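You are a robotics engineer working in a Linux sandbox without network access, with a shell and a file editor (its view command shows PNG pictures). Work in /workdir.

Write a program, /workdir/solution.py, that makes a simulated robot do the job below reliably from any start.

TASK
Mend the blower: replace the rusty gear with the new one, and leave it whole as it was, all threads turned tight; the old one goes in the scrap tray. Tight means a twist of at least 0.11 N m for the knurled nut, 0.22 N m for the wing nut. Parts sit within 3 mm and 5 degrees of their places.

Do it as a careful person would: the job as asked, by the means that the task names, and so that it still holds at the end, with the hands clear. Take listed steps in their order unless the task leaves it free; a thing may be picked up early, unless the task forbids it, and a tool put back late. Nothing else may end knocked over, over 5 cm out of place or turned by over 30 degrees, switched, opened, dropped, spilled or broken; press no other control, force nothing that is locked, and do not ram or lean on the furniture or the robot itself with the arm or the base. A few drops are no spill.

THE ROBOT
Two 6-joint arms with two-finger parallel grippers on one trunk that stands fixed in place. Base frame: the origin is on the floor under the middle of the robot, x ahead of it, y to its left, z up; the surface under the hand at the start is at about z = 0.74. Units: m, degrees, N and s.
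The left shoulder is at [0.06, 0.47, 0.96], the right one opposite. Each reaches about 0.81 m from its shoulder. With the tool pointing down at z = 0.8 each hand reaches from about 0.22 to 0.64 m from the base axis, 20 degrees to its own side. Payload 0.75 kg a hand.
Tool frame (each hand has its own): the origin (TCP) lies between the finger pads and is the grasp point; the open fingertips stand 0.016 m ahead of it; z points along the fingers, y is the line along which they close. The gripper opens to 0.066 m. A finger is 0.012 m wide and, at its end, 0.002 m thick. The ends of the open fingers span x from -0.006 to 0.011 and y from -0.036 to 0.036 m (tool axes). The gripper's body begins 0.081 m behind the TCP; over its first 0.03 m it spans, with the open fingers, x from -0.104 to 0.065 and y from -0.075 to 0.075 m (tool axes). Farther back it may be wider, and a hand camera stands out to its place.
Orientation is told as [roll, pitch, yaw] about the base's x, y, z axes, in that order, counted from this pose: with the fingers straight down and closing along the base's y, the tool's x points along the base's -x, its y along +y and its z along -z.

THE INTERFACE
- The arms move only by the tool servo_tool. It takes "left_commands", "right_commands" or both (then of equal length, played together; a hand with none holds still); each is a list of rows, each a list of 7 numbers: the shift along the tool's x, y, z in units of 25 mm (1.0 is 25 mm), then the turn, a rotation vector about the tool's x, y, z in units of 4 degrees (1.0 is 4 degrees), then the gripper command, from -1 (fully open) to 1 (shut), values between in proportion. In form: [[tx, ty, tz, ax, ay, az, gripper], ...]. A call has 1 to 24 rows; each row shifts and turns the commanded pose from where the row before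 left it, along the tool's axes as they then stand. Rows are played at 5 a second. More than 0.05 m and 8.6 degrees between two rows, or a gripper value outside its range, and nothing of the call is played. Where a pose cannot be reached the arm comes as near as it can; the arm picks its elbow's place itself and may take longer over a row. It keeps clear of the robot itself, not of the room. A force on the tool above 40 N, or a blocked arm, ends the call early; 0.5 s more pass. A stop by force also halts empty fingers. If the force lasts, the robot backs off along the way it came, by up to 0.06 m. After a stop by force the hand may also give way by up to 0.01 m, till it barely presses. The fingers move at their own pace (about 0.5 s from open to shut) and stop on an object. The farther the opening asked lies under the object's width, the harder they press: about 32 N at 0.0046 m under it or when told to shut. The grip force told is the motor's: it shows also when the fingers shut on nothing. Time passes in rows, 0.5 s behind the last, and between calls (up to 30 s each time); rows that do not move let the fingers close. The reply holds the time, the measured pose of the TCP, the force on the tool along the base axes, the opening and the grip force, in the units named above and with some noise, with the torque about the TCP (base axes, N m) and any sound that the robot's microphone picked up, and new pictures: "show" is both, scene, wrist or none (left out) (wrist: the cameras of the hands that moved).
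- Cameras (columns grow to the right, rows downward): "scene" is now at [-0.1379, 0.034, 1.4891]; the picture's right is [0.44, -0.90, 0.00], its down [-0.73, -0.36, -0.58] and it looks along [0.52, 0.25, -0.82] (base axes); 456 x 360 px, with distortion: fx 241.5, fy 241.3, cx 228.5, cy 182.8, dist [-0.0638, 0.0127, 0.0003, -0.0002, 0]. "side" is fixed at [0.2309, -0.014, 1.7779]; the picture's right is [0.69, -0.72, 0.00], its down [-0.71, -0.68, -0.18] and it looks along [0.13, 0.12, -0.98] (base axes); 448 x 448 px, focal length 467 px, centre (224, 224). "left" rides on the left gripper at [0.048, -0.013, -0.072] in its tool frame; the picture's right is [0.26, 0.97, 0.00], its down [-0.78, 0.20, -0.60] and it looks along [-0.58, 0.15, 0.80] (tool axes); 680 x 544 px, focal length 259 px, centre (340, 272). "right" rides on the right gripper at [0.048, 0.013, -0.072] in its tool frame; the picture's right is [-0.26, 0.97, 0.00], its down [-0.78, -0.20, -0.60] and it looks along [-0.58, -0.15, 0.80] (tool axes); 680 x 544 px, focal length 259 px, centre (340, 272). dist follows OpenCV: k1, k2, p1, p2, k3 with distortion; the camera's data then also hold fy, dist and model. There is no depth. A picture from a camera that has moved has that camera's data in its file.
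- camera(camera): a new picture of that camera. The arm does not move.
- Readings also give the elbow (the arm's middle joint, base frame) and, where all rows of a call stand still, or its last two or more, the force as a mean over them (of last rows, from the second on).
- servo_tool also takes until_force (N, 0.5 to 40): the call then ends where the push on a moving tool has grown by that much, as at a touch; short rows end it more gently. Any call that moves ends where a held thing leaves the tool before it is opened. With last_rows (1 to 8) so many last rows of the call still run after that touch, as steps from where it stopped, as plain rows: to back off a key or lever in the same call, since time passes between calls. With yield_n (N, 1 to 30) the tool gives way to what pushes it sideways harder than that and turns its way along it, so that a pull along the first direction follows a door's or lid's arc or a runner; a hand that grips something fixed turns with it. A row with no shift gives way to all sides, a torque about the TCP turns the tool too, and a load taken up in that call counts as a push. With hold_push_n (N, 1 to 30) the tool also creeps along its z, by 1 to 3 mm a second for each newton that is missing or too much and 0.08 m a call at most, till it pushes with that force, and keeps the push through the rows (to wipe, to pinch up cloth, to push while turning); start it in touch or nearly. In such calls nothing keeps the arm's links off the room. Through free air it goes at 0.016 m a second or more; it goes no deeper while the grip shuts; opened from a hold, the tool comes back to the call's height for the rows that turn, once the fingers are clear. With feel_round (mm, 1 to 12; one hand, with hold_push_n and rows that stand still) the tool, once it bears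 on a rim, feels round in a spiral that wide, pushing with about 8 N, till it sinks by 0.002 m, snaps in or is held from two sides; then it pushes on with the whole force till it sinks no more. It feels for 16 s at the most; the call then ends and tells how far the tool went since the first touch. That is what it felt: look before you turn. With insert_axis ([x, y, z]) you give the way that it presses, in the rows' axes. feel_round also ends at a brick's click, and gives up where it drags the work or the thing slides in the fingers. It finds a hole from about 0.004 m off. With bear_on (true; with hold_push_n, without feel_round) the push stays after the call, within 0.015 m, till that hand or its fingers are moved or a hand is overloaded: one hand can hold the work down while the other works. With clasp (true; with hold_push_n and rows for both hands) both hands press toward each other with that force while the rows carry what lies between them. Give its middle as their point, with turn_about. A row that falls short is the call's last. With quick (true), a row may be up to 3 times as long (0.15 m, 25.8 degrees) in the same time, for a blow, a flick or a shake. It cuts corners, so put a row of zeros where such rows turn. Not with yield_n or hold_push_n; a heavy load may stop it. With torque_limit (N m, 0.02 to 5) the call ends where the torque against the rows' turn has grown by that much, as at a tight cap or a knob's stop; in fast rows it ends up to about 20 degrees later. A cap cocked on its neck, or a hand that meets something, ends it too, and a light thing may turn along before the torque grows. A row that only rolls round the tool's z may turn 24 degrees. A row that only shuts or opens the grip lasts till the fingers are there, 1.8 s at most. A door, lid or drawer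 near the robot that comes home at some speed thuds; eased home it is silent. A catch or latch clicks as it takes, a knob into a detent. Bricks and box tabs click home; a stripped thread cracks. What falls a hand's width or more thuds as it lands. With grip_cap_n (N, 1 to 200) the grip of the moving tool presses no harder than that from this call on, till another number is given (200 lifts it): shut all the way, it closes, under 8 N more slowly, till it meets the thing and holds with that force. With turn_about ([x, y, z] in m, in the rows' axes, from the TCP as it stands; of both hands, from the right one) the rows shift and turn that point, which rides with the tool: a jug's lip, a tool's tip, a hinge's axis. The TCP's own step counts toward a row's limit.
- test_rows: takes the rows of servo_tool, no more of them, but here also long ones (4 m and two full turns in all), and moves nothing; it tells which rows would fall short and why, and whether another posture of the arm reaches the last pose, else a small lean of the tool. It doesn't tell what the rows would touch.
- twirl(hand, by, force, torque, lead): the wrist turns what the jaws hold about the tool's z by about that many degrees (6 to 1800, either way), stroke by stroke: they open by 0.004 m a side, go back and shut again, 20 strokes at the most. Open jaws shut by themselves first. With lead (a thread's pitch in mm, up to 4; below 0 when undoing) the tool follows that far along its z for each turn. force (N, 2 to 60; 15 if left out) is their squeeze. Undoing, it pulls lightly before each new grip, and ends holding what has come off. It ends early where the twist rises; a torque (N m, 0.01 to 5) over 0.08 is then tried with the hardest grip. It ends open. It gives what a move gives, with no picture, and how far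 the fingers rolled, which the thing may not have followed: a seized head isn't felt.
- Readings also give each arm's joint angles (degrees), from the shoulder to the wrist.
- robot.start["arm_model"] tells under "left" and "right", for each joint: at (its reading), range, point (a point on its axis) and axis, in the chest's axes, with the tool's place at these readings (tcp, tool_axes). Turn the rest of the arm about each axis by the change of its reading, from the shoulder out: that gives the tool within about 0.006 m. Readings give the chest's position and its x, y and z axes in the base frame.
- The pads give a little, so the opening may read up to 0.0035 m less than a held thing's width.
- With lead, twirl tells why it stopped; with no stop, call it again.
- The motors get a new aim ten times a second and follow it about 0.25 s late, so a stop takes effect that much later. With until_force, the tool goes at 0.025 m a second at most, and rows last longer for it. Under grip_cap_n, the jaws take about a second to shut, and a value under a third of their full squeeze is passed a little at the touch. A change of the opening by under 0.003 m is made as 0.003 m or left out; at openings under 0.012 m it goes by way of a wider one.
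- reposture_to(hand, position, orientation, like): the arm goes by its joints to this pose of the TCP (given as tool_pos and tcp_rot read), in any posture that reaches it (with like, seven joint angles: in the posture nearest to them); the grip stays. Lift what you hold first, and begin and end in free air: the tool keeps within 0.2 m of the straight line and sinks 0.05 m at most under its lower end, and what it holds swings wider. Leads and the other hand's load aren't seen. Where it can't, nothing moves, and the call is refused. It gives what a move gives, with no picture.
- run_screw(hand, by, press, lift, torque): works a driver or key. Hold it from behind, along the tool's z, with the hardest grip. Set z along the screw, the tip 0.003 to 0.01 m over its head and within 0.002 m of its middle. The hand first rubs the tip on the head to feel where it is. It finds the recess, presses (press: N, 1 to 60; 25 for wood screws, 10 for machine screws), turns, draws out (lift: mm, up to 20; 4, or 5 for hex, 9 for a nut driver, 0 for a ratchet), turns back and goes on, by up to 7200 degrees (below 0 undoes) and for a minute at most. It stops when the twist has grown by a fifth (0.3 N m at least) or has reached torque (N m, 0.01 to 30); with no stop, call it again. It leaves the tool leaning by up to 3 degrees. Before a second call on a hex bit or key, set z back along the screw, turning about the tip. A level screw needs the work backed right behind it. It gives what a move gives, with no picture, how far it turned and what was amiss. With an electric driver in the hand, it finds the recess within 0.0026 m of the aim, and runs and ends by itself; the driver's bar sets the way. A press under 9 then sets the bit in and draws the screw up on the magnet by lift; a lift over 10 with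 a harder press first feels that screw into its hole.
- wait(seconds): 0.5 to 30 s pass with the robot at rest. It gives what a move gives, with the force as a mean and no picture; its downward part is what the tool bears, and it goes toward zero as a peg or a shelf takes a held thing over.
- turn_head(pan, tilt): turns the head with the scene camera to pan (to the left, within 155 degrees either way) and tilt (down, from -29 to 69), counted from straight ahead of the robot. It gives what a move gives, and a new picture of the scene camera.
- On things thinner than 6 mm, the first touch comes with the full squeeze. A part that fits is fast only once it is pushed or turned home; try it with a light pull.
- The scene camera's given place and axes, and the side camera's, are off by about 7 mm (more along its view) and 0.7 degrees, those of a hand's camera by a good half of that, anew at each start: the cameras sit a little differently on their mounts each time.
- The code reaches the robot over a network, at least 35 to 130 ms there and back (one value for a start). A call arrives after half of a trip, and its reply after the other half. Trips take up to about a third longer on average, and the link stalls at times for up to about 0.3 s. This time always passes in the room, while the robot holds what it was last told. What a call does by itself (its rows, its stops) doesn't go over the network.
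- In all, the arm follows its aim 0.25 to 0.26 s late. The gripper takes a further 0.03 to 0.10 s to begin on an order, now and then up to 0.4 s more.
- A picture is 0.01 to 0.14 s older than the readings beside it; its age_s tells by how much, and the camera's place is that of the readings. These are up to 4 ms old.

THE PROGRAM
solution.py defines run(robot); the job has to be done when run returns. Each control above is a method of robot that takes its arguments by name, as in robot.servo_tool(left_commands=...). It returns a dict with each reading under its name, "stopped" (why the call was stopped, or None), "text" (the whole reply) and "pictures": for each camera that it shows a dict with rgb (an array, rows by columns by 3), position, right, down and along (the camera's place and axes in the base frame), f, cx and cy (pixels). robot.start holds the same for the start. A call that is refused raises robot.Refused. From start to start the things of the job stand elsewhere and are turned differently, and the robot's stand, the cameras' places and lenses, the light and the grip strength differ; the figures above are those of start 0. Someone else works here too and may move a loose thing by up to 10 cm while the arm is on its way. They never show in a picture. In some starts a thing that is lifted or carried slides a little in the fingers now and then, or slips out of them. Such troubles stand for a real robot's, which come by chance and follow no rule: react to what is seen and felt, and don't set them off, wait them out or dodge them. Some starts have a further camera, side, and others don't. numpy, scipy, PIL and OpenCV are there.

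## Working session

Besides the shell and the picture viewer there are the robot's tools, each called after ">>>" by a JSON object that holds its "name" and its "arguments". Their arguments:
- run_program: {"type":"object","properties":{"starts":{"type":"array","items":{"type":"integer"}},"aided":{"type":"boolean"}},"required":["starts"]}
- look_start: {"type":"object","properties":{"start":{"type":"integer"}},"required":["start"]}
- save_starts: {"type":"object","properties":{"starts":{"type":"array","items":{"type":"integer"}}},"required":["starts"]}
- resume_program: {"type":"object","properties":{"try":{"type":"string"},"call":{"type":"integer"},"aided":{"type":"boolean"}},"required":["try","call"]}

Start 0 reads:
time_s: 0.0
left_tool_pos: [0.3883, 0.3558, 1.1029]
left_tcp_rot: [0.2, 0.6, 0.0]
left_wrist_force: [-0.2, -0.3, -0.5]
left_wrist_torque: [0.0, -0.01, -0.01]
left_opening: 0.0659
left_finger_force: 0.0
left_joint angles: [19.2, -1.2, 0.0, 83.3, 0.0, 98.6, 19.1]
left_elbow: [0.1101, 0.4532, 1.2609]
right_tool_pos: [0.2898, -0.0118, 1.0656]
right_tcp_rot: [-0.5, 0.3, 0.1]
right_wrist_force: [-0.5, -1.5, -1.2]
right_wrist_torque: [0.02, -0.02, -0.01]
right_opening: 0.0659
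right_finger_force: 0.0
right_joint angles: [63.3, 39.2, 0.0, 29.2, 0.0, 112.2, 63.2]
right_elbow: [0.1659, -0.2591, 1.1552]
chest position: [0.0001, 0.0002, 0.9601]
chest axes: [[1.0, 0.0, 0.0], [0.0, 1.0, 0.0], [0.0, 0.0, 1.0]]
head pan, tilt: [26.2, 54.8]
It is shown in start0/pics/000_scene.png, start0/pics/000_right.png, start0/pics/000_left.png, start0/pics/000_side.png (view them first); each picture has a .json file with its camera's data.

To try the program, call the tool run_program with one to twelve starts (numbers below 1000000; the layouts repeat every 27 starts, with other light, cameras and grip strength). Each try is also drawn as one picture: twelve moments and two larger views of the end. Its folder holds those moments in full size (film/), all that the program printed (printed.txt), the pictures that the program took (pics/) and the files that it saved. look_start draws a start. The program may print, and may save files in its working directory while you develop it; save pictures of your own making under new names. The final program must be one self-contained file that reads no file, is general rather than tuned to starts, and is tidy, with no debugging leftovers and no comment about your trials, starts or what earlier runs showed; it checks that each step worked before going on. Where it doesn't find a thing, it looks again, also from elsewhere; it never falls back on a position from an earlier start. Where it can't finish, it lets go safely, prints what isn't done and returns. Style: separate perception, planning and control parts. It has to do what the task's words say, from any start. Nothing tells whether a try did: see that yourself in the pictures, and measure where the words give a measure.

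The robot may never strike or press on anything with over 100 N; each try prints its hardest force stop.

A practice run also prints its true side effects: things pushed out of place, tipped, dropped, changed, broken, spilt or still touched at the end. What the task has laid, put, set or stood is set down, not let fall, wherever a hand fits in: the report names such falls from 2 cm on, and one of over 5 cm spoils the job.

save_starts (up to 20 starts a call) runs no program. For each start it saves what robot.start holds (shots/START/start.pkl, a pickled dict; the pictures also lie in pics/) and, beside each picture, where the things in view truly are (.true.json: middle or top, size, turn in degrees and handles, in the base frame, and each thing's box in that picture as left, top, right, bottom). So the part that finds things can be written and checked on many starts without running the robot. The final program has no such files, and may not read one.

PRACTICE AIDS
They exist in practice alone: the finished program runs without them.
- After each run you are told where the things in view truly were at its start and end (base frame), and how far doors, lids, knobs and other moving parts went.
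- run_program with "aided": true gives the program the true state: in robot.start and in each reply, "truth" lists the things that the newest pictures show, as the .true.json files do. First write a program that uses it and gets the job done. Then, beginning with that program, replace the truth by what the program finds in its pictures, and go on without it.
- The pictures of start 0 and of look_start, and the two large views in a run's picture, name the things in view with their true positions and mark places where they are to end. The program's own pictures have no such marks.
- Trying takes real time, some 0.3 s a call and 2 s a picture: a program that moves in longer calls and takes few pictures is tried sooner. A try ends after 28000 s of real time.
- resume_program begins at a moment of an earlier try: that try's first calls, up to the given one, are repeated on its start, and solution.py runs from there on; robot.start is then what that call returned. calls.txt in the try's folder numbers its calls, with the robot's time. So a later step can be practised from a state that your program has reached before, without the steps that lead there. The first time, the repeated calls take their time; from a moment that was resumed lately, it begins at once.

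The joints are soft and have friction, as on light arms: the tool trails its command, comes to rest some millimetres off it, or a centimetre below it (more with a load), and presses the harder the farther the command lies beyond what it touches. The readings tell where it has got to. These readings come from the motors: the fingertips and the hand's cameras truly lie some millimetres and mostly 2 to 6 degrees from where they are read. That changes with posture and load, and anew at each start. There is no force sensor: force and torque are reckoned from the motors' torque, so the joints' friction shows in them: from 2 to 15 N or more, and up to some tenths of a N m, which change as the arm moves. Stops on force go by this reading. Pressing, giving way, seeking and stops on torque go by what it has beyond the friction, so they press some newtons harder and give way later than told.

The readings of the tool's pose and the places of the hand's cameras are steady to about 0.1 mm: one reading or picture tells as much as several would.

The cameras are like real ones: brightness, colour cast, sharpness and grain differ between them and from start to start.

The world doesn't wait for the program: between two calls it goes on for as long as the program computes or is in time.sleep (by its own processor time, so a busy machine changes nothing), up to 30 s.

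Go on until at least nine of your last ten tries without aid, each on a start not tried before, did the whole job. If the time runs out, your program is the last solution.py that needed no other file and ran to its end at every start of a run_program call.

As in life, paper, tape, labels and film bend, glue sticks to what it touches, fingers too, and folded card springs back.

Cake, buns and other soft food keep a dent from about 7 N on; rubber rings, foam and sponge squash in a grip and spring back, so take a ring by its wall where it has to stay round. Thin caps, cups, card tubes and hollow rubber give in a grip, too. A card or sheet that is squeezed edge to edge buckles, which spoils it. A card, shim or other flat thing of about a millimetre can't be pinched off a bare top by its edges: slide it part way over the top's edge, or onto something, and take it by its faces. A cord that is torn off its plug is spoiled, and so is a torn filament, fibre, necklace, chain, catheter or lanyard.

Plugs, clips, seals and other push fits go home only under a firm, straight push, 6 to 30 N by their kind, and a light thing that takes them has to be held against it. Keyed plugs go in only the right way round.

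```bash
cd /workdir; ls -laR . | head -60; nproc; free -g; python3 -c "import cv2, scipy, numpy; print(cv2.__version__, scipy.__version__, numpy.__version__)"; python3 --version; pip list 2>/dev/null
```

```text
.:
total 16
drwxr-xr-x  4 agent agent 4096 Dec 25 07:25 .
drwxr-xr-x 22 root  root  4096 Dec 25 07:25 ..
drwxr-xr-x  2 agent agent 4096 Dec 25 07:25 pics
drwxr-xr-x  3 agent agent 4096 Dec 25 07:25 start0

./pics:
total 8
drwxr-xr-x 2 agent agent 4096 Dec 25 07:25 .
drwxr-xr-x 4 agent agent 4096 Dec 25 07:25 ..

./start0:
total 12
drwxr-xr-x 3 agent agent 4096 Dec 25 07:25 .
drwxr-xr-x 4 agent agent 4096 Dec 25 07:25 ..
drwxr-xr-x 2 agent agent 4096 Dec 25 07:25 pics

./start0/pics:
total 1532
drwxr-xr-x 2 agent agent   4096 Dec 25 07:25 .
drwxr-xr-x 3 agent agent   4096 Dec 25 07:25 ..
-rw-r--r-- 1 agent agent    198 Jan  1  1970 000_left.json
-rw-r--r-- 1 agent agent 427797 Jan  1  1970 000_left.png
-rw-r--r-- 1 agent agent    200 Jan  1  1970 000_right.json
-rw-r--r-- 1 agent agent 509605 Jan  1  1970 000_right.png
-rw-r--r-- 1 agent agent    276 Jan  1  1970 000_scene.json
-rw-r--r-- 1 agent agent 265471 Jan  1  1970 000_scene.png
-rw-r--r-- 1 agent agent    195 Jan  1  1970 000_side.json
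-rw-r--r-- 1 agent agent 333741 Jan  1  1970 000_side.png
2
               total        used        free      shared  buff/cache   available
Mem:               3           0           3           0           0           3
Swap:              0           0           0
4.12.0 1.16.1 2.3.5
Python 3.13.15
```

View /workdir/start0/pics/000_scene.png

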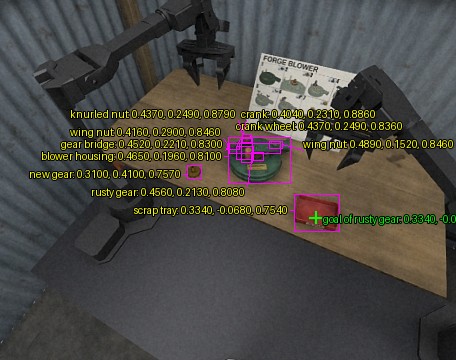

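View /workdir/start0/pics/000_right.png

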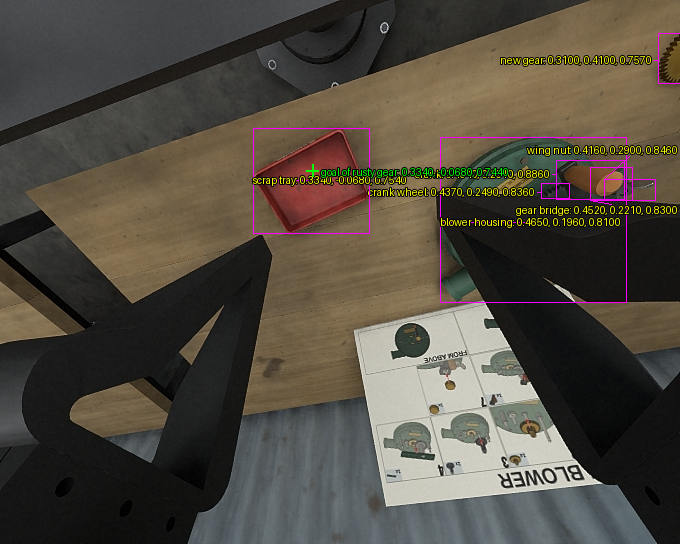

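View /workdir/start0/pics/000_left.png

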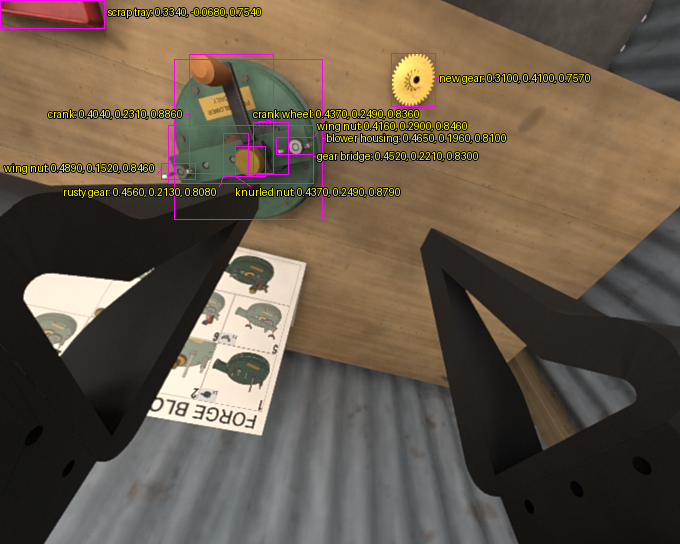

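View /workdir/start0/pics/000_side.png

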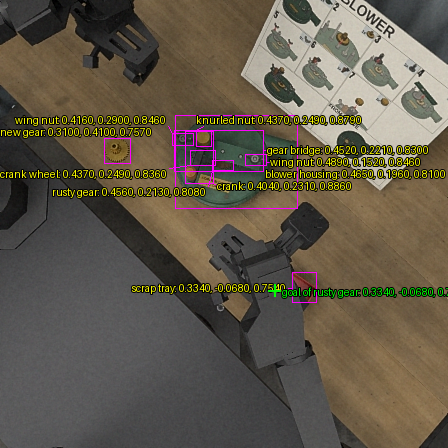

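>>> {"name": "save_starts", "arguments": {"starts": [0,1,2,3,4,5,6,7,8,9,10,11,12,13,14,15,16,17,18,19]}}

```text
shots/0: start.pkl, pics/000_scene.true.json, pics/000_right.true.json, pics/000_left.true.json, pics/000_side.true.json
shots/1: start.pkl, pics/000_scene.true.json, pics/000_right.true.json, pics/000_left.true.json, pics/000_side.true.json
shots/2: start.pkl, pics/000_scene.true.json, pics/000_right.true.json, pics/000_left.true.json, pics/000_side.true.json
shots/3: start.pkl, pics/000_scene.true.json, pics/000_right.true.json, pics/000_left.true.json, pics/000_side.true.json
shots/4: start.pkl, pics/000_scene.true.json, pics/000_right.true.json, pics/000_left.true.json, pics/000_side.true.json
shots/5: start.pkl, pics/000_scene.true.json, pics/000_right.true.json, pics/000_left.true.json, pics/000_side.true.json
shots/6: start.pkl, pics/000_scene.true.json, pics/000_right.true.json, pics/000_left.true.json, pics/000_side.true.json
shots/7: start.pkl, pics/000_scene.true.json, pics/000_right.true.json, pics/000_left.true.json, pics/000_side.true.json
shots/8: start.pkl, pics/000_scene.true.json, pics/000_right.true.json, pics/000_left.true.json, pics/000_side.true.json
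shots/9: start.pkl, pics/000_scene.true.json, pics/000_right.true.json, pics/000_left.true.json, pics/000_side.true.json
shots/10: start.pkl, pics/000_scene.true.json, pics/000_right.true.json, pics/000_left.true.json, pics/000_side.true.json
shots/11: start.pkl, pics/000_scene.true.json, pics/000_right.true.json, pics/000_left.true.json, pics/000_side.true.json
shots/12: start.pkl, pics/000_scene.true.json, pics/000_right.true.json, pics/000_left.true.json, pics/000_side.true.json
shots/13: start.pkl, pics/000_scene.true.json, pics/000_right.true.json, pics/000_left.true.json, pics/000_side.true.json
shots/14: start.pkl, pics/000_scene.true.json, pics/000_right.true.json, pics/000_left.true.json, pics/000_side.true.json
shots/15: start.pkl, pics/000_scene.true.json, pics/000_right.true.json, pics/000_left.true.json, pics/000_side.true.json
shots/16: start.pkl, pics/000_scene.true.json, pics/000_right.true.json, pics/000_left.true.json, pics/000_side.true.json
shots/17: start.pkl, pics/000_scene.true.json, pics/000_right.true.json, pics/000_left.true.json, pics/000_side.true.json
shots/18: start.pkl, pics/000_scene.true.json, pics/000_right.true.json, pics/000_left.true.json, pics/000_side.true.json
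shots/19: start.pkl, pics/000_scene.true.json, pics/000_right.true.json, pics/000_left.true.json, pics/000_side.true.json
```

```bash
cd /workdir; cat start0/pics/*.json; ls -R shots | head -40
```

```text
{"position": [0.3408, 0.3427, 1.1748], "right": [-0.2552, 0.9669, 0.0067], "down": [0.7818, 0.2023, 0.5898], "along": [0.5688, 0.1558, -0.8075], "f": 258.7, "cx": 340.0, "cy": 272.0, "age_s": 0.049}{"position": [0.2421, 0.0009, 1.1384], "right": [0.2537, 0.9672, -0.0095], "down": [0.7785, -0.1983, 0.5955], "along": [0.5741, -0.1585, -0.8033], "f": 258.7, "cx": 340.0, "cy": 272.0, "age_s": 0.033}{"position": [-0.1379, 0.034, 1.4891], "right": [0.4408, -0.8976, 0.0], "down": [-0.7336, -0.3602, -0.5762], "along": [0.5172, 0.254, -0.8173], "f": 241.5, "cx": 228.5, "cy": 182.8, "fy": 241.3, "dist": [-0.0638, 0.0127, 0.0003, -0.0002, 0], "model": "radial", "age_s": 0.023}{"position": [0.2309, -0.014, 1.7779], "right": [0.6927, -0.7212, 0.0], "down": [-0.71, -0.682, -0.1754], "along": [0.1265, 0.1215, -0.9845], "f": 466.9, "cx": 224.0, "cy": 224.0, "age_s": 0.037}shots:
0
1
10
11
12
13
14
15
16
17
18
19
2
3
4
5
6
7
8
9

shots/0:
pics
start.pkl

shots/0/pics:
000_left.json
000_left.png
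000_left.true.json
000_right.json
000_right.png
000_right.true.json
000_scene.json
000_scene.png
000_scene.true.json
000_side.json
000_side.png
000_side.true.json
```

>>> {"name": "save_starts", "arguments": {"starts": [20,21,22,23,24,25,26]}}

```text
shots/20: start.pkl, pics/000_scene.true.json, pics/000_right.true.json, pics/000_left.true.json, pics/000_side.true.json
shots/21: start.pkl, pics/000_scene.true.json, pics/000_right.true.json, pics/000_left.true.json, pics/000_side.true.json
shots/22: start.pkl, pics/000_scene.true.json, pics/000_right.true.json, pics/000_left.true.json, pics/000_side.true.json
shots/23: start.pkl, pics/000_scene.true.json, pics/000_right.true.json, pics/000_left.true.json, pics/000_side.true.json
shots/24: start.pkl, pics/000_scene.true.json, pics/000_right.true.json, pics/000_left.true.json, pics/000_side.true.json
shots/25: start.pkl, pics/000_scene.true.json, pics/000_right.true.json, pics/000_left.true.json, pics/000_side.true.json
shots/26: start.pkl, pics/000_scene.true.json, pics/000_right.true.json, pics/000_left.true.json, pics/000_side.true.json
```

```bash
cd /workdir; cat shots/0/pics/000_left.true.json; echo; python3 -c "
import pickle
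d=pickle.load(open('shots/0/start.pkl','rb'))
for k,v in d.items():
    if k=='pictures':
        for kk,vv in v.items(): print(kk,{a:(b if a!='rgb' else b.shape) for a,b in vv.items()})
    else: print(k,repr(v))
"
```

```text
{"time_s": 0.0, "things": [{"name": "blower housing", "centre": [0.465, 0.196, 0.81], "size": [0.252, 0.212, 0.14], "yaw": -62.0, "tilt": 0, "foot_top_z": [0.74, 0.88], "box": [174, 59, 322, 219]}, {"name": "new gear", "centre": [0.31, 0.41, 0.757], "size": [0.053, 0.053, 0.033], "yaw": -65.0, "tilt": 0, "foot_top_z": [0.74, 0.773], "box": [391, 53, 435, 106]}, {"name": "crank wheel", "centre": [0.437, 0.249, 0.836], "size": [0.059, 0.059, 0.068], "yaw": -62.0, "tilt": 0, "foot_top_z": [0.802, 0.87], "box": [253, 122, 288, 174]}, {"name": "gear bridge", "centre": [0.452, 0.221, 0.83], "size": [0.184, 0.038, 0.008], "yaw": -62.0, "tilt": 0, "foot_top_z": [0.826, 0.834], "box": [168, 125, 313, 183]}, {"name": "crank", "centre": [0.404, 0.231, 0.886], "size": [0.106, 0.032, 0.058], "yaw": -152.0, "tilt": 3, "foot_top_z": [0.855, 0.917], "box": [189, 54, 273, 173]}, {"name": "knurled nut", "centre": [0.437, 0.249, 0.879], "size": [0.03, 0.03, 0.017], "yaw": -62.0, "tilt": 0, "foot_top_z": [0.871, 0.888], "box": [235, 146, 265, 176]}, {"name": "wing nut", "centre": [0.416, 0.29, 0.846], "size": [0.044, 0.019, 0.024], "yaw": -62.0, "tilt": 0, "foot_top_z": [0.834, 0.858], "box": [276, 137, 313, 154]}, {"name": "wing nut", "centre": [0.489, 0.152, 0.846], "size": [0.044, 0.019, 0.024], "yaw": -62.0, "tilt": 0, "foot_top_z": [0.834, 0.858], "box": [161, 163, 195, 179]}, {"name": "rusty gear", "centre": [0.456, 0.213, 0.808], "size": [0.053, 0.053, 0.033], "yaw": -62.0, "tilt": 0, "foot_top_z": [0.792, 0.825], "box": [223, 133, 248, 176]}, {"name": "tray",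 "top": [0.334, -0.068, 0.744], "size": [0.134, 0.094], "yaw": -80.0}, {"name": "scrap tray", "centre": [0.334, -0.068, 0.754], "size": [0.14, 0.1, 0.028], "yaw": -80.0, "tilt": 0, "foot_top_z": [0.74, 0.768], "box": [0, 0, 104, 28]}]}
stopped None
text 'time_s: 0.0\nleft_tool_pos: [0.3883, 0.3558, 1.1029]\nleft_tcp_rot: [0.2, 0.6, 0.0]\nleft_wrist_force: [-0.2, -0.3, -0.5]\nleft_wrist_torque: [0.0, -0.01, -0.01]\nleft_opening: 0.0659\nleft_finger_force: 0.0\nleft_joint angles: [19.2, -1.2, 0.0, 83.3, 0.0, 98.6, 19.1]\nleft_elbow: [0.1101, 0.4532, 1.2609]\nright_tool_pos: [0.2898, -0.0118, 1.0656]\nright_tcp_rot: [-0.5, 0.3, 0.1]\nright_wrist_force: [-0.5, -1.5, -1.2]\nright_wrist_torque: [0.02, -0.02, -0.01]\nright_opening: 0.0659\nright_finger_force: 0.0\nright_joint angles: [63.3, 39.2, 0.0, 29.2, 0.0, 112.2, 63.2]\nright_elbow: [0.1659, -0.2591, 1.1552]\nchest position: [0.0001, 0.0002, 0.9601]\nchest axes: [[1.0, 0.0, 0.0], [0.0, 1.0, 0.0], [0.0, 0.0, 1.0]]\nhead pan, tilt: [26.2, 54.8]'
time_s 0.0
left_tool_pos [0.3883, 0.3558, 1.1029]
left_tcp_rot [0.2, 0.6, 0.0]
left_wrist_force [-0.2, -0.3, -0.5]
left_wrist_torque [0.0, -0.01, -0.01]
left_opening 0.0659
left_finger_force 0.0
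left_joint angles [19.2, -1.2, 0.0, 83.3, 0.0, 98.6, 19.1]
left_elbow [0.1101, 0.4532, 1.2609]
right_tool_pos [0.2898, -0.0118, 1.0656]
right_tcp_rot [-0.5, 0.3, 0.1]
right_wrist_force [-0.5, -1.5, -1.2]
right_wrist_torque [0.02, -0.02, -0.01]
right_opening 0.0659
right_finger_force 0.0
right_joint angles [63.3, 39.2, 0.0, 29.2, 0.0, 112.2, 63.2]
right_elbow [0.1659, -0.2591, 1.1552]
chest position [0.0001, 0.0002, 0.9601]
chest axes [[1.0, 0.0, 0.0], [0.0, 1.0, 0.0], [0.0, 0.0, 1.0]]
head pan, tilt [26.2, 54.8]
scene {'position': array([-0.1379,  0.034 ,  1.4891]), 'right': array([ 0.4408, -0.8976,  0.    ]), 'down': array([-0.7336, -0.3602, -0.5762]), 'along': array([ 0.5172,  0.254 , -0.8173]), 'f': 241.5, 'cx': 228.5, 'cy': 182.8, 'fy': 241.3, 'dist': array([-0.0638,  0.0127,  0.0003, -0.0002,  0.    ]), 'model': 'radial', 'age_s': 0.023, 'rgb': (360, 456, 3)}
right {'position': array([2.4210e-01, 9.0000e-04, 1.1384e+00]), 'right': array([ 0.2537,  0.9672, -0.0095]), 'down': array([ 0.7785, -0.1983,  0.5955]), 'along': array([ 0.5741, -0.1585, -0.8033]), 'f': 258.7, 'cx': 340.0, 'cy': 272.0, 'age_s': 0.033, 'rgb': (544, 680, 3)}
left {'position': array([0.3408, 0.3427, 1.1748]), 'right': array([-0.2552,  0.9669,  0.0067]), 'down': array([0.7818, 0.2023, 0.5898]), 'along': array([ 0.5688,  0.1558, -0.8075]), 'f': 258.7, 'cx': 340.0, 'cy': 272.0, 'age_s': 0.049, 'rgb': (544, 680, 3)}
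side {'position': array([ 0.2309, -0.014 ,  1.7779]), 'right': array([ 0.6927, -0.7212,  0.    ]), 'down': array([-0.71  , -0.682 , -0.1754]), 'along': array([ 0.1265,  0.1215, -0.9845]), 'f': 466.9, 'cx': 224.0, 'cy': 224.0, 'age_s': 0.037, 'rgb': (448, 448, 3)}
arm_model {'left': {'at': [19.17, -1.24, 0.0, 83.28, 0.01, 98.64, 19.08], 'range': [[-175.0, 175.0], [-104.0, 70.0], [0.0, 0.0], [2.0, 178.0], [-175.0, 175.0], [-105.0, 126.0], [-175.0, 175.0]], 'point': [[0.06, 0.47, -0.048], [0.06, 0.47, 0.0], [0.06, 0.47, 0.0], [0.1101, 0.4526, 0.3012], [0.2972, 0.3876, 0.3289], [0.3907, 0.355, 0.3427], [0.3896, 0.3554, 0.238]], 'axis': [[0.0, 0.0, -1.0], [0.3283, 0.9446, 0.0], [0.0, 0.0, 0.0], [0.3283, 0.9446, 0.0], [-0.9355, 0.3251, -0.1384], [0.3283, 0.9446, -0.0003], [0.0113, -0.0037, 0.9999]], 'slides': [False, False, False, False, False, False, False], 'tcp': [0.3885, 0.3558, 0.143], 'tool_axes': [[-0.9999, 0.0007, 0.0106], [0.0008, 1.0, 0.0037], [-0.0106, 0.0037, -0.9999]]}, 'right': {'at': [63.35, 39.19, 0.0, 29.17, 0.03, 112.24, 63.18], 'range': [[-175.0, 175.0], [-104.0, 70.0], [0.0, 0.0], [2.0, 178.0], [-175.0, 175.0], [-105.0, 126.0], [-175.0, 175.0]], 'point': [[0.06, -0.47, -0.0481], [0.06, -0.47, 0.0], [0.06, -0.47, 0.0], [0.1657, -0.2593, 0.1949], [0.2491, -0.0932, 0.2686], [0.2908, -0.0101, 0.3055], [0.2903, -0.0111, 0.2007]], 'axis': [[0.0, 0.0, 1.0], [-0.8937, 0.4486, 0.0], [0.0, 0.0, 0.0], [-0.8937, 0.4486, 0.0], [0.417, 0.8308, 0.3687], [-0.8938, 0.4484, 0.0005], [-0.0053, -0.0093, -0.9999]], 'slides': [False, False, False, False, False, False, False], 'tcp': [0.2899, -0.0119, 0.1057], 'tool_axes': [[-1.0, -0.0022, 0.0045], [-0.0023, 1.0, -0.0093], [-0.0045, -0.0093, -0.9999]]}}
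```

```bash
cd /workdir; mkdir -p tools out; cat > tools/summ.py <<'E'
import json,pickle,glob,numpy as np
for s in range(27):
    d=pickle.load(open(f'shots/{s}/start.pkl','rb'))
    T={}
    for c in ['scene','left','right','side']:
        try: t=json.load(open(f'shots/{s}/pics/000_{c}.true.json'))
        except: continue
        for th in t['things']:
            T[(th['name'],tuple(th.get('centre',th.get('top'))))]=th
    print(s,list(d['pictures']),d['left_tool_pos'],d['right_tool_pos'],d['head pan, tilt'])
    for (n,c),th in sorted(T.items()):
        if n=='tray':continue
        print('    ',n,c,th['size'],th['yaw'],th.get('tilt'),th.get('foot_top_z'))
E
python3 tools/summ.py > out/summ.txt; head -70 out/summ.txt; grep -E "^[0-9]|housing|new gear|scrap" out/summ.txt | cut -c1-110
```

```text
0 ['scene', 'right', 'left', 'side'] [0.3883, 0.3558, 1.1029] [0.2898, -0.0118, 1.0656] [26.2, 54.8]
     blower housing (0.465, 0.196, 0.81) [0.252, 0.212, 0.14] -62.0 0 [0.74, 0.88]
     crank (0.404, 0.231, 0.886) [0.106, 0.032, 0.058] -152.0 3 [0.855, 0.917]
     crank wheel (0.437, 0.249, 0.836) [0.059, 0.059, 0.068] -62.0 0 [0.802, 0.87]
     gear bridge (0.452, 0.221, 0.83) [0.184, 0.038, 0.008] -62.0 0 [0.826, 0.834]
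     knurled nut (0.437, 0.249, 0.879) [0.03, 0.03, 0.017] -62.0 0 [0.871, 0.888]
     new gear (0.31, 0.41, 0.757) [0.053, 0.053, 0.033] -65.0 0 [0.74, 0.773]
     rusty gear (0.456, 0.213, 0.808) [0.053, 0.053, 0.033] -62.0 0 [0.792, 0.825]
     scrap tray (0.334, -0.068, 0.754) [0.14, 0.1, 0.028] -80.0 0 [0.74, 0.768]
     wing nut (0.416, 0.29, 0.846) [0.044, 0.019, 0.024] -62.0 0 [0.834, 0.858]
     wing nut (0.489, 0.152, 0.846) [0.044, 0.019, 0.024] -62.0 0 [0.834, 0.858]
1 ['scene', 'right', 'left', 'side'] [0.3532, 0.2259, 1.0823] [0.3427, -0.0878, 1.0067] [9.0, 44.6]
     blower housing (0.413, 0.098, 0.81) [0.252, 0.212, 0.14] -98.0 0 [0.74, 0.88]
     crank (0.383, 0.162, 0.886) [0.106, 0.032, 0.058] 172.0 3 [0.855, 0.917]
     crank wheel (0.421, 0.157, 0.836) [0.059, 0.059, 0.068] -98.0 0 [0.802, 0.87]
     gear bridge (0.417, 0.125, 0.83) [0.184, 0.038, 0.008] -98.0 0 [0.826, 0.834]
     knurled nut (0.421, 0.157, 0.879) [0.03, 0.03, 0.017] -98.0 0 [0.871, 0.888]
     new gear (0.458, 0.306, 0.757) [0.053, 0.053, 0.033] 156.0 0 [0.74, 0.773]
     rusty gear (0.415, 0.117, 0.808) [0.053, 0.053, 0.033] -98.0 0 [0.792, 0.825]
     scrap tray (0.433, -0.192, 0.754) [0.14, 0.1, 0.028] -66.0 0 [0.74, 0.768]
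     wing nut (0.405, 0.048, 0.846) [0.044, 0.019, 0.024] -98.0 0 [0.834, 0.858]
     wing nut (0.428, 0.203, 0.846) [0.044, 0.019, 0.024] -98.0 0 [0.834, 0.858]
2 ['scene', 'right', 'left', 'side'] [0.3522, 0.226, 1.0496] [0.3404, -0.096, 1.0071] [-3.6, 60.7]
     blower housing (0.433, 0.096, 0.81) [0.252, 0.212, 0.14] -91.0 0 [0.74, 0.88]
     crank (0.395, 0.156, 0.886) [0.106, 0.032, 0.058] 179.0 3 [0.855, 0.917]
     crank wheel (0.433, 0.156, 0.836) [0.059, 0.059, 0.068] -91.0 0 [0.802, 0.87]
     gear bridge (0.433, 0.124, 0.83) [0.184, 0.038, 0.008] -91.0 0 [0.826, 0.834]
     knurled nut (0.433, 0.156, 0.879) [0.03, 0.03, 0.017] -91.0 0 [0.871, 0.888]
     new gear (0.287, 0.276, 0.757) [0.053, 0.053, 0.033] -43.0 0 [0.74, 0.773]
     rusty gear (0.433, 0.115, 0.808) [0.053, 0.053, 0.033] -91.0 0 [0.792, 0.825]
     scrap tray (0.359, -0.24, 0.754) [0.14, 0.1, 0.028] -87.0 0 [0.74, 0.768]
     wing nut (0.432, 0.046, 0.846) [0.044, 0.019, 0.024] -91.0 0 [0.834, 0.858]
     wing nut (0.434, 0.202, 0.846) [0.044, 0.019, 0.024] -91.0 0 [0.834, 0.858]
3 ['scene', 'right', 'left', 'side'] [0.2957, 0.1959, 1.0969] [0.282, -0.0681, 1.0579] [11.6, 50.2]
     blower housing (0.407, 0.087, 0.81) [0.252, 0.212, 0.14] -84.0 0 [0.74, 0.88]
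     crank (0.363, 0.142, 0.886) [0.106, 0.032, 0.058] -174.0 3 [0.855, 0.917]
     crank wheel (0.401, 0.146, 0.836) [0.059, 0.059, 0.068] -84.0 0 [0.802, 0.87]
     gear bridge (0.404, 0.115, 0.83) [0.184, 0.038, 0.008] -84.0 0 [0.826, 0.834]
     knurled nut (0.401, 0.146, 0.879) [0.03, 0.03, 0.017] -84.0 0 [0.871, 0.888]
     new gear (0.577, 0.101, 0.757) [0.053, 0.053, 0.033] 12.0 0 [0.74, 0.773]
     rusty gear (0.405, 0.106, 0.808) [0.053, 0.053, 0.033] -84.0 0 [0.792, 0.825]
     scrap tray (0.363, -0.248, 0.754) [0.14, 0.1, 0.028] -99.0 0 [0.74, 0.768]
     wing nut (0.396, 0.192, 0.846) [0.044, 0.019, 0.024] -84.0 0 [0.834, 0.858]
     wing nut (0.412, 0.037, 0.846) [0.044, 0.019, 0.024] -84.0 0 [0.834, 0.858]
4 ['scene', 'right', 'left', 'side'] [0.3009, 0.1877, 1.0833] [0.286, -0.0468, 1.0442] [-11.5, 53.5]
     blower housing (0.404, 0.052, 0.81) [0.252, 0.212, 0.14] -86.0 0 [0.74, 0.88]
     crank (0.361, 0.11, 0.886) [0.106, 0.032, 0.058] -176.0 3 [0.855, 0.917]
     crank wheel (0.399, 0.112, 0.836) [0.059, 0.059, 0.068] -86.0 0 [0.802, 0.87]
     gear bridge (0.402, 0.08, 0.83) [0.184, 0.038, 0.008] -86.0 0 [0.826, 0.834]
     knurled nut (0.399, 0.112, 0.879) [0.03, 0.03, 0.017] -86.0 0 [0.871, 0.888]
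     new gear (0.505, 0.27, 0.757) [0.053, 0.053, 0.033] -135.0 0 [0.74, 0.773]
     rusty gear (0.402, 0.072, 0.808) [0.053, 0.053, 0.033] -86.0 0 [0.792, 0.825]
     scrap tray (0.409, -0.175, 0.754) [0.14, 0.1, 0.028] -80.0 0 [0.74, 0.768]
     wing nut (0.396, 0.158, 0.846) [0.044, 0.019, 0.024] -86.0 0 [0.834, 0.858]
     wing nut (0.407, 0.003, 0.846) [0.044, 0.019, 0.024] -86.0 0 [0.834, 0.858]
5 ['scene', 'right', 'left', 'side'] [0.4346, 0.3427, 1.0534] [0.3404, -0.0956, 1.0072] [-5.2, 56.6]
     blower housing (0.458, 0.094, 0.81) [0.252, 0.212, 0.14] -86.0 0 [0.74, 0.88]
     blower leaflet (0.739, 0.205, 0.873) [0.42, 0.193, 0.265] -105.0 0 [0.74, 1.005]
     crank (0.416, 0.151, 0.886) [0.106, 0.032, 0.058] -176.0 3 [0.855, 0.917]
     crank wheel (0.454, 0.154, 0.836) [0.059, 0.059, 0.068] -86.0 0 [0.802, 0.87]
     gear bridge (0.456, 0.122, 0.83) [0.184, 0.038, 0.008] -86.0 0 [0.826, 0.834]
     knurled nut (0.454, 0.154, 0.879) [0.03, 0.03, 0.017] -86.0 0 [0.871, 0.888]
     new gear (0.49, 0.281, 0.757) [0.053, 0.053, 0.033] 122.0 0 [0.74, 0.773]
     rusty gear (0.457, 0.113, 0.808) [0.053, 0.053, 0.033] -86.0 0 [0.792, 0.825]
     scrap tray (0.524, -0.208, 0.754) [0.14, 0.1, 0.028] -116.0 0 [0.74, 0.768]
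     wing nut (0.451, 0.2, 0.846) [0.044, 0.019, 0.024] -86.0 0 [0.834, 0.858]
     wing nut (0.461, 0.044, 0.846) [0.044, 0.019, 0.024] -86.0 0 [0.834, 0.858]
6 ['scene', 'right', 'left', 'side'] [0.2702, 0.3695, 1.1337] [0.29, -0.0055, 1.0614] [15.1, 60.4]
     blower housing (0.356, 0.198, 0.81) [0.252, 0.212, 0.14] -135.0 0 [0.74, 0.88]
     crank (0.371, 0.267, 0.886) [0.106, 0.032, 0.058] 135.0 3 [0.855, 0.917]
0 ['scene', 'right', 'left', 'side'] [0.3883, 0.3558, 1.1029] [0.2898, -0.0118, 1.0656] [26.2, 54.8]
     blower housing (0.465, 0.196, 0.81) [0.252, 0.212, 0.14] -62.0 0 [0.74, 0.88]
     new gear (0.31, 0.41, 0.757) [0.053, 0.053, 0.033] -65.0 0 [0.74, 0.773]
     scrap tray (0.334, -0.068, 0.754) [0.14, 0.1, 0.028] -80.0 0 [0.74, 0.768]
1 ['scene', 'right', 'left', 'side'] [0.3532, 0.2259, 1.0823] [0.3427, -0.0878, 1.0067] [9.0, 44.6]
     blower housing (0.413, 0.098, 0.81) [0.252, 0.212, 0.14] -98.0 0 [0.74, 0.88]
     new gear (0.458, 0.306, 0.757) [0.053, 0.053, 0.033] 156.0 0 [0.74, 0.773]
     scrap tray (0.433, -0.192, 0.754) [0.14, 0.1, 0.028] -66.0 0 [0.74, 0.768]
2 ['scene', 'right', 'left', 'side'] [0.3522, 0.226, 1.0496] [0.3404, -0.096, 1.0071] [-3.6, 60.7]
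     blower housing (0.433, 0.096, 0.81) [0.252, 0.212, 0.14] -91.0 0 [0.74, 0.88]
     new gear (0.287, 0.276, 0.757) [0.053, 0.053, 0.033] -43.0 0 [0.74, 0.773]
     scrap tray (0.359, -0.24, 0.754) [0.14, 0.1, 0.028] -87.0 0 [0.74, 0.768]
3 ['scene', 'right', 'left', 'side'] [0.2957, 0.1959, 1.0969] [0.282, -0.0681, 1.0579] [11.6, 50.2]
     blower housing (0.407, 0.087, 0.81) [0.252, 0.212, 0.14] -84.0 0 [0.74, 0.88]
     new gear (0.577, 0.101, 0.757) [0.053, 0.053, 0.033] 12.0 0 [0.74, 0.773]
     scrap tray (0.363, -0.248, 0.754) [0.14, 0.1, 0.028] -99.0 0 [0.74, 0.768]
4 ['scene', 'right', 'left', 'side'] [0.3009, 0.1877, 1.0833] [0.286, -0.0468, 1.0442] [-11.5, 53.5]
     blower housing (0.404, 0.052, 0.81) [0.252, 0.212, 0.14] -86.0 0 [0.74, 0.88]
     new gear (0.505, 0.27, 0.757) [0.053, 0.053, 0.033] -135.0 0 [0.74, 0.773]
     scrap tray (0.409, -0.175, 0.754) [0.14, 0.1, 0.028] -80.0 0 [0.74, 0.768]
5 ['scene', 'right', 'left', 'side'] [0.4346, 0.3427, 1.0534] [0.3404, -0.0956, 1.0072] [-5.2, 56.6]
     blower housing (0.458, 0.094, 0.81) [0.252, 0.212, 0.14] -86.0 0 [0.74, 0.88]
     new gear (0.49, 0.281, 0.757) [0.053, 0.053, 0.033] 122.0 0 [0.74, 0.773]
     scrap tray (0.524, -0.208, 0.754) [0.14, 0.1, 0.028] -116.0 0 [0.74, 0.768]
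6 ['scene', 'right', 'left', 'side'] [0.2702, 0.3695, 1.1337] [0.29, -0.0055, 1.0614] [15.1, 60.4]
     blower housing (0.356, 0.198, 0.81) [0.252, 0.212, 0.14] -135.0 0 [0.74, 0.88]
     new gear (0.407, 0.453, 0.757) [0.053, 0.053, 0.033] -46.0 0 [0.74, 0.773]
     scrap tray (0.33, -0.084, 0.754) [0.14, 0.1, 0.028] -65.0 0 [0.74, 0.768]
7 ['scene', 'right', 'left', 'side'] [0.3202, 0.1524, 1.0664] [0.3369, -0.1087, 1.0076] [13.3, 41.4]
     blower housing (0.44, 0.034, 0.81) [0.252, 0.212, 0.14] -95.0 0 [0.74, 0.88]
     new gear (0.49, 0.247, 0.757) [0.053, 0.053, 0.033] -107.0 0 [0.74, 0.773]
     scrap tray (0.476, -0.242, 0.754) [0.14, 0.1, 0.028] -79.0 0 [0.74, 0.768]
8 ['scene', 'right', 'left', 'side'] [0.3331, 0.3802, 1.1278] [0.288, -0.0389, 1.0491] [11.1, 46.8]
     blower housing (0.492, 0.171, 0.81) [0.252, 0.212, 0.14] -82.0 0 [0.74, 0.88]
     new gear (0.444, 0.433, 0.757) [0.053, 0.053, 0.033] -17.0 0 [0.74, 0.773]
     scrap tray (0.46, -0.068, 0.754) [0.14, 0.1, 0.028] -103.0 0 [0.74, 0.768]
9 ['scene', 'right', 'left', 'side'] [0.3026, 0.1845, 1.1085] [0.2862, -0.0464, 1.0648] [2.4, 56.1]
     blower housing (0.388, 0.087, 0.81) [0.252, 0.212, 0.14] -109.0 0 [0.74, 0.88]
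     new gear (0.406, 0.339, 0.757) [0.053, 0.053, 0.033] 108.0 0 [0.74, 0.773]
     scrap tray (0.401, -0.21, 0.754) [0.14, 0.1, 0.028] -89.0 0 [0.74, 0.768]
10 ['scene', 'right', 'left', 'side'] [0.3686, 0.4112, 1.1115] [0.3959, -0.4695, 1.0366] [23.0, 51.7]
     blower housing (0.373, 0.236, 0.81) [0.252, 0.212, 0.14] -120.0 0 [0.74, 0.88]
     new gear (0.301, 0.505, 0.757) [0.053, 0.053, 0.033] 144.0 0 [0.74, 0.773]
11 ['scene', 'right', 'left', 'side'] [0.3853, 0.2814, 1.0752] [0.2895, -0.005, 1.0173] [15.8, 50.2]
     blower housing (0.419, 0.138, 0.81) [0.252, 0.212, 0.14] -39.0 0 [0.74, 0.88]
     new gear (0.416, 0.411, 0.757) [0.053, 0.053, 0.033] -157.0 0 [0.74, 0.773]
     scrap tray (0.423, -0.139, 0.754) [0.14, 0.1, 0.028] -59.0 0 [0.74, 0.768]
12 ['scene', 'right', 'left', 'side'] [0.3061, 0.1792, 1.1069] [0.2813, -0.0712, 1.0592] [1.2, 40.3]
     blower housing (0.431, 0.091, 0.81) [0.252, 0.212, 0.14] -92.0 0 [0.74, 0.88]
     new gear (0.344, 0.308, 0.757) [0.053, 0.053, 0.033] 155.0 0 [0.74, 0.773]
     scrap tray (0.428, -0.215, 0.754) [0.14, 0.1, 0.028] -115.0 0 [0.74, 0.768]
13 ['scene', 'right', 'left', 'side'] [0.3226, 0.1471, 1.0449] [0.3474, -0.0686, 1.0393] [7.4, 44.1]
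     blower housing (0.387, 0.048, 0.81) [0.252, 0.212, 0.14] -123.0 0 [0.74, 0.88]
     new gear (0.417, 0.334, 0.757) [0.053, 0.053, 0.033] -32.0 0 [0.74, 0.773]
     scrap tray (0.388, -0.219, 0.754) [0.14, 0.1, 0.028] -96.0 0 [0.74, 0.768]
14 ['scene', 'right', 'left', 'side'] [0.3008, 0.1878, 1.0808] [0.286, -0.0467, 1.0452] [9.0, 53.5]
     blower housing (0.379, 0.092, 0.81) [0.252, 0.212, 0.14] -108.0 0 [0.74, 0.88]
     new gear (0.304, 0.327, 0.757) [0.053, 0.053, 0.033] -175.0 0 [0.74, 0.773]
     scrap tray (0.4, -0.247, 0.754) [0.14, 0.1, 0.028] -116.0 0 [0.74, 0.768]
15 ['scene', 'right', 'left', 'side'] [0.4259, 0.3815, 1.0556] [0.2898, -0.0174, 1.0773] [14.9, 59.0]
     blower housing (0.407, 0.135, 0.81) [0.252, 0.212, 0.14] -137.0 0 [0.74, 0.88]
     new gear (0.319, 0.451, 0.757) [0.053, 0.053, 0.033] 25.0 0 [0.74, 0.773]
     scrap tray (0.311, -0.13, 0.754) [0.14, 0.1, 0.028] -95.0 0 [0.74, 0.768]
16 ['scene', 'right', 'left', 'side'] [0.2584, 0.1326, 1.1182] [0.2656, -0.1165, 1.0673] [1.1, 58.5]
     blower housing (0.367, 0.015, 0.81) [0.252, 0.212, 0.14] -109.0 0 [0.74, 0.88]
     new gear (0.394, 0.238, 0.757) [0.053, 0.053, 0.033] -130.0 0 [0.74, 0.773]
     scrap tray (0.371, -0.244, 0.754) [0.14, 0.1, 0.028] -74.0 0 [0.74, 0.768]
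17 ['scene', 'right', 'left', 'side'] [0.3841, 0.4461, 1.0505] [0.3957, -0.4709, 1.0369] [11.3, 48.2]
     blower housing (0.386, 0.233, 0.81) [0.252, 0.212, 0.14] -125.0 0 [0.74, 0.88]
     new gear (0.42, 0.531, 0.757) [0.053, 0.053, 0.033] 38.0 0 [0.74, 0.773]
18 ['scene', 'right', 'left', 'side'] [0.406, 0.4383, 1.0424] [0.3536, -0.0174, 1.0174] [19.2, 54.1]
     blower housing (0.468, 0.163, 0.81) [0.252, 0.212, 0.14] -59.0 0 [0.74, 0.88]
     new gear (0.354, 0.397, 0.757) [0.053, 0.053, 0.033] -22.0 0 [0.74, 0.773]
     scrap tray (0.336, -0.171, 0.754) [0.14, 0.1, 0.028] -125.0 0 [0.74, 0.768]
19 ['scene', 'right', 'left', 'side'] [0.2892, 0.2044, 1.128] [0.2837, -0.0616, 1.0783] [1.7, 49.1]
     blower housing (0.426, 0.062, 0.81) [0.252, 0.212, 0.14] -76.0 0 [0.74, 0.88]
     new gear (0.286, 0.335, 0.757) [0.053, 0.053, 0.033] 74.0 0 [0.74, 0.773]
     scrap tray (0.368, -0.252, 0.754) [0.14, 0.1, 0.028] -124.0 0 [0.74, 0.768]
20 ['scene', 'right', 'left', 'side'] [0.2905, 0.2037, 1.1032] [0.2812, -0.0703, 1.0706] [-3.6, 53.8]
     blower housing (0.439, 0.092, 0.81) [0.252, 0.212, 0.14] -52.0 0 [0.74, 0.88]
     new gear (0.414, 0.331, 0.757) [0.053, 0.053, 0.033] -109.0 0 [0.74, 0.773]
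     scrap tray (0.393, -0.2, 0.754) [0.14, 0.1, 0.028] -127.0 0 [0.74, 0.768]
21 ['scene', 'right', 'left', 'side'] [0.3626, 0.3034, 1.1016] [0.2848, -0.0551, 1.0499] [-8.5, 58.3]
     blower housing (0.425, 0.1, 0.81) [0.252, 0.212, 0.14] -103.0 0 [0.74, 0.88]
     new gear (0.417, 0.307, 0.757) [0.053, 0.053, 0.033] -177.0 0 [0.74, 0.773]
     scrap tray (0.364, -0.233, 0.754) [0.14, 0.1, 0.028] -69.0 0 [0.74, 0.768]
22 ['scene', 'right', 'left', 'side'] [0.3201, 0.1529, 1.0667] [0.2747, -0.0933, 1.1029] [10.7, 54.2]
     blower housing (0.418, 0.053, 0.81) [0.252, 0.212, 0.14] -111.0 0 [0.74, 0.88]
     new gear (0.466, 0.341, 0.757) [0.053, 0.053, 0.033] 54.0 0 [0.74, 0.773]
23 ['scene', 'right', 'left', 'side'] [0.3073, 0.2843, 1.1597] [0.2896, -0.016, 1.0643] [7.0, 47.0]
     blower housing (0.376, 0.163, 0.81) [0.252, 0.212, 0.14] -112.0 0 [0.74, 0.88]
     new gear (0.282, 0.413, 0.757) [0.053, 0.053, 0.033] -76.0 0 [0.74, 0.773]
     scrap tray (0.354, -0.097, 0.754) [0.14, 0.1, 0.028] -110.0 0 [0.74, 0.768]
24 ['scene', 'right', 'left', 'side'] [0.2968, 0.1944, 1.1082] [0.3494, -0.0584, 1.0176] [-2.0, 54.7]
     blower housing (0.426, 0.074, 0.81) [0.252, 0.212, 0.14] -55.0 0 [0.74, 0.88]
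     new gear (0.373, 0.339, 0.757) [0.053, 0.053, 0.033] 177.0 0 [0.74, 0.773]
     scrap tray (0.447, -0.205, 0.754) [0.14, 0.1, 0.028] -83.0 0 [0.74, 0.768]
25 ['scene', 'right', 'left', 'side'] [0.293, 0.1997, 1.1001] [0.2833, -0.061, 1.0593] [11.7, 49.6]
     blower housing (0.456, 0.097, 0.81) [0.252, 0.212, 0.14] -99.0 0 [0.74, 0.88]
     new gear (0.533, 0.342, 0.757) [0.053, 0.053, 0.033] -10.0 0 [0.74, 0.773]
     scrap tray (0.409, -0.222, 0.754) [0.14, 0.1, 0.028] -97.0 0 [0.74, 0.768]
26 ['scene', 'right', 'left', 'side'] [0.3945, 0.2343, 1.0364] [0.3385, -0.1027, 1.0068] [6.6, 58.5]
     blower housing (0.364, 0.016, 0.81) [0.252, 0.212, 0.14] -86.0 0 [0.74, 0.88]
     new gear (0.505, 0.268, 0.757) [0.053, 0.053, 0.033] 166.0 0 [0.74, 0.773]
     scrap tray (0.396, -0.236, 0.754) [0.14, 0.1, 0.028] -82.0 0 [0.74, 0.768]
```

```bash
cd /workdir; python3 -c "
from PIL import Image
for cam,sz in [('scene',(456,360)),('side',(448,448))]:
    W,H=sz
    im=Image.new('RGB',(W*4,H*3))
    for i in range(12):
        im.paste(Image.open(f'shots/{i}/pics/000_{cam}.png'),((i%4)*W,(i//4)*H))
    im.save(f'out/m_{cam}.png')
im=Image.new('RGB',(680*3,544*2))
for i in range(6):
    im.paste(Image.open(f'shots/{i}/pics/000_left.png'),((i%3)*680,(i//3)*544))
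im.save('out/m_left.png')
"
```

```text
(no output)
```

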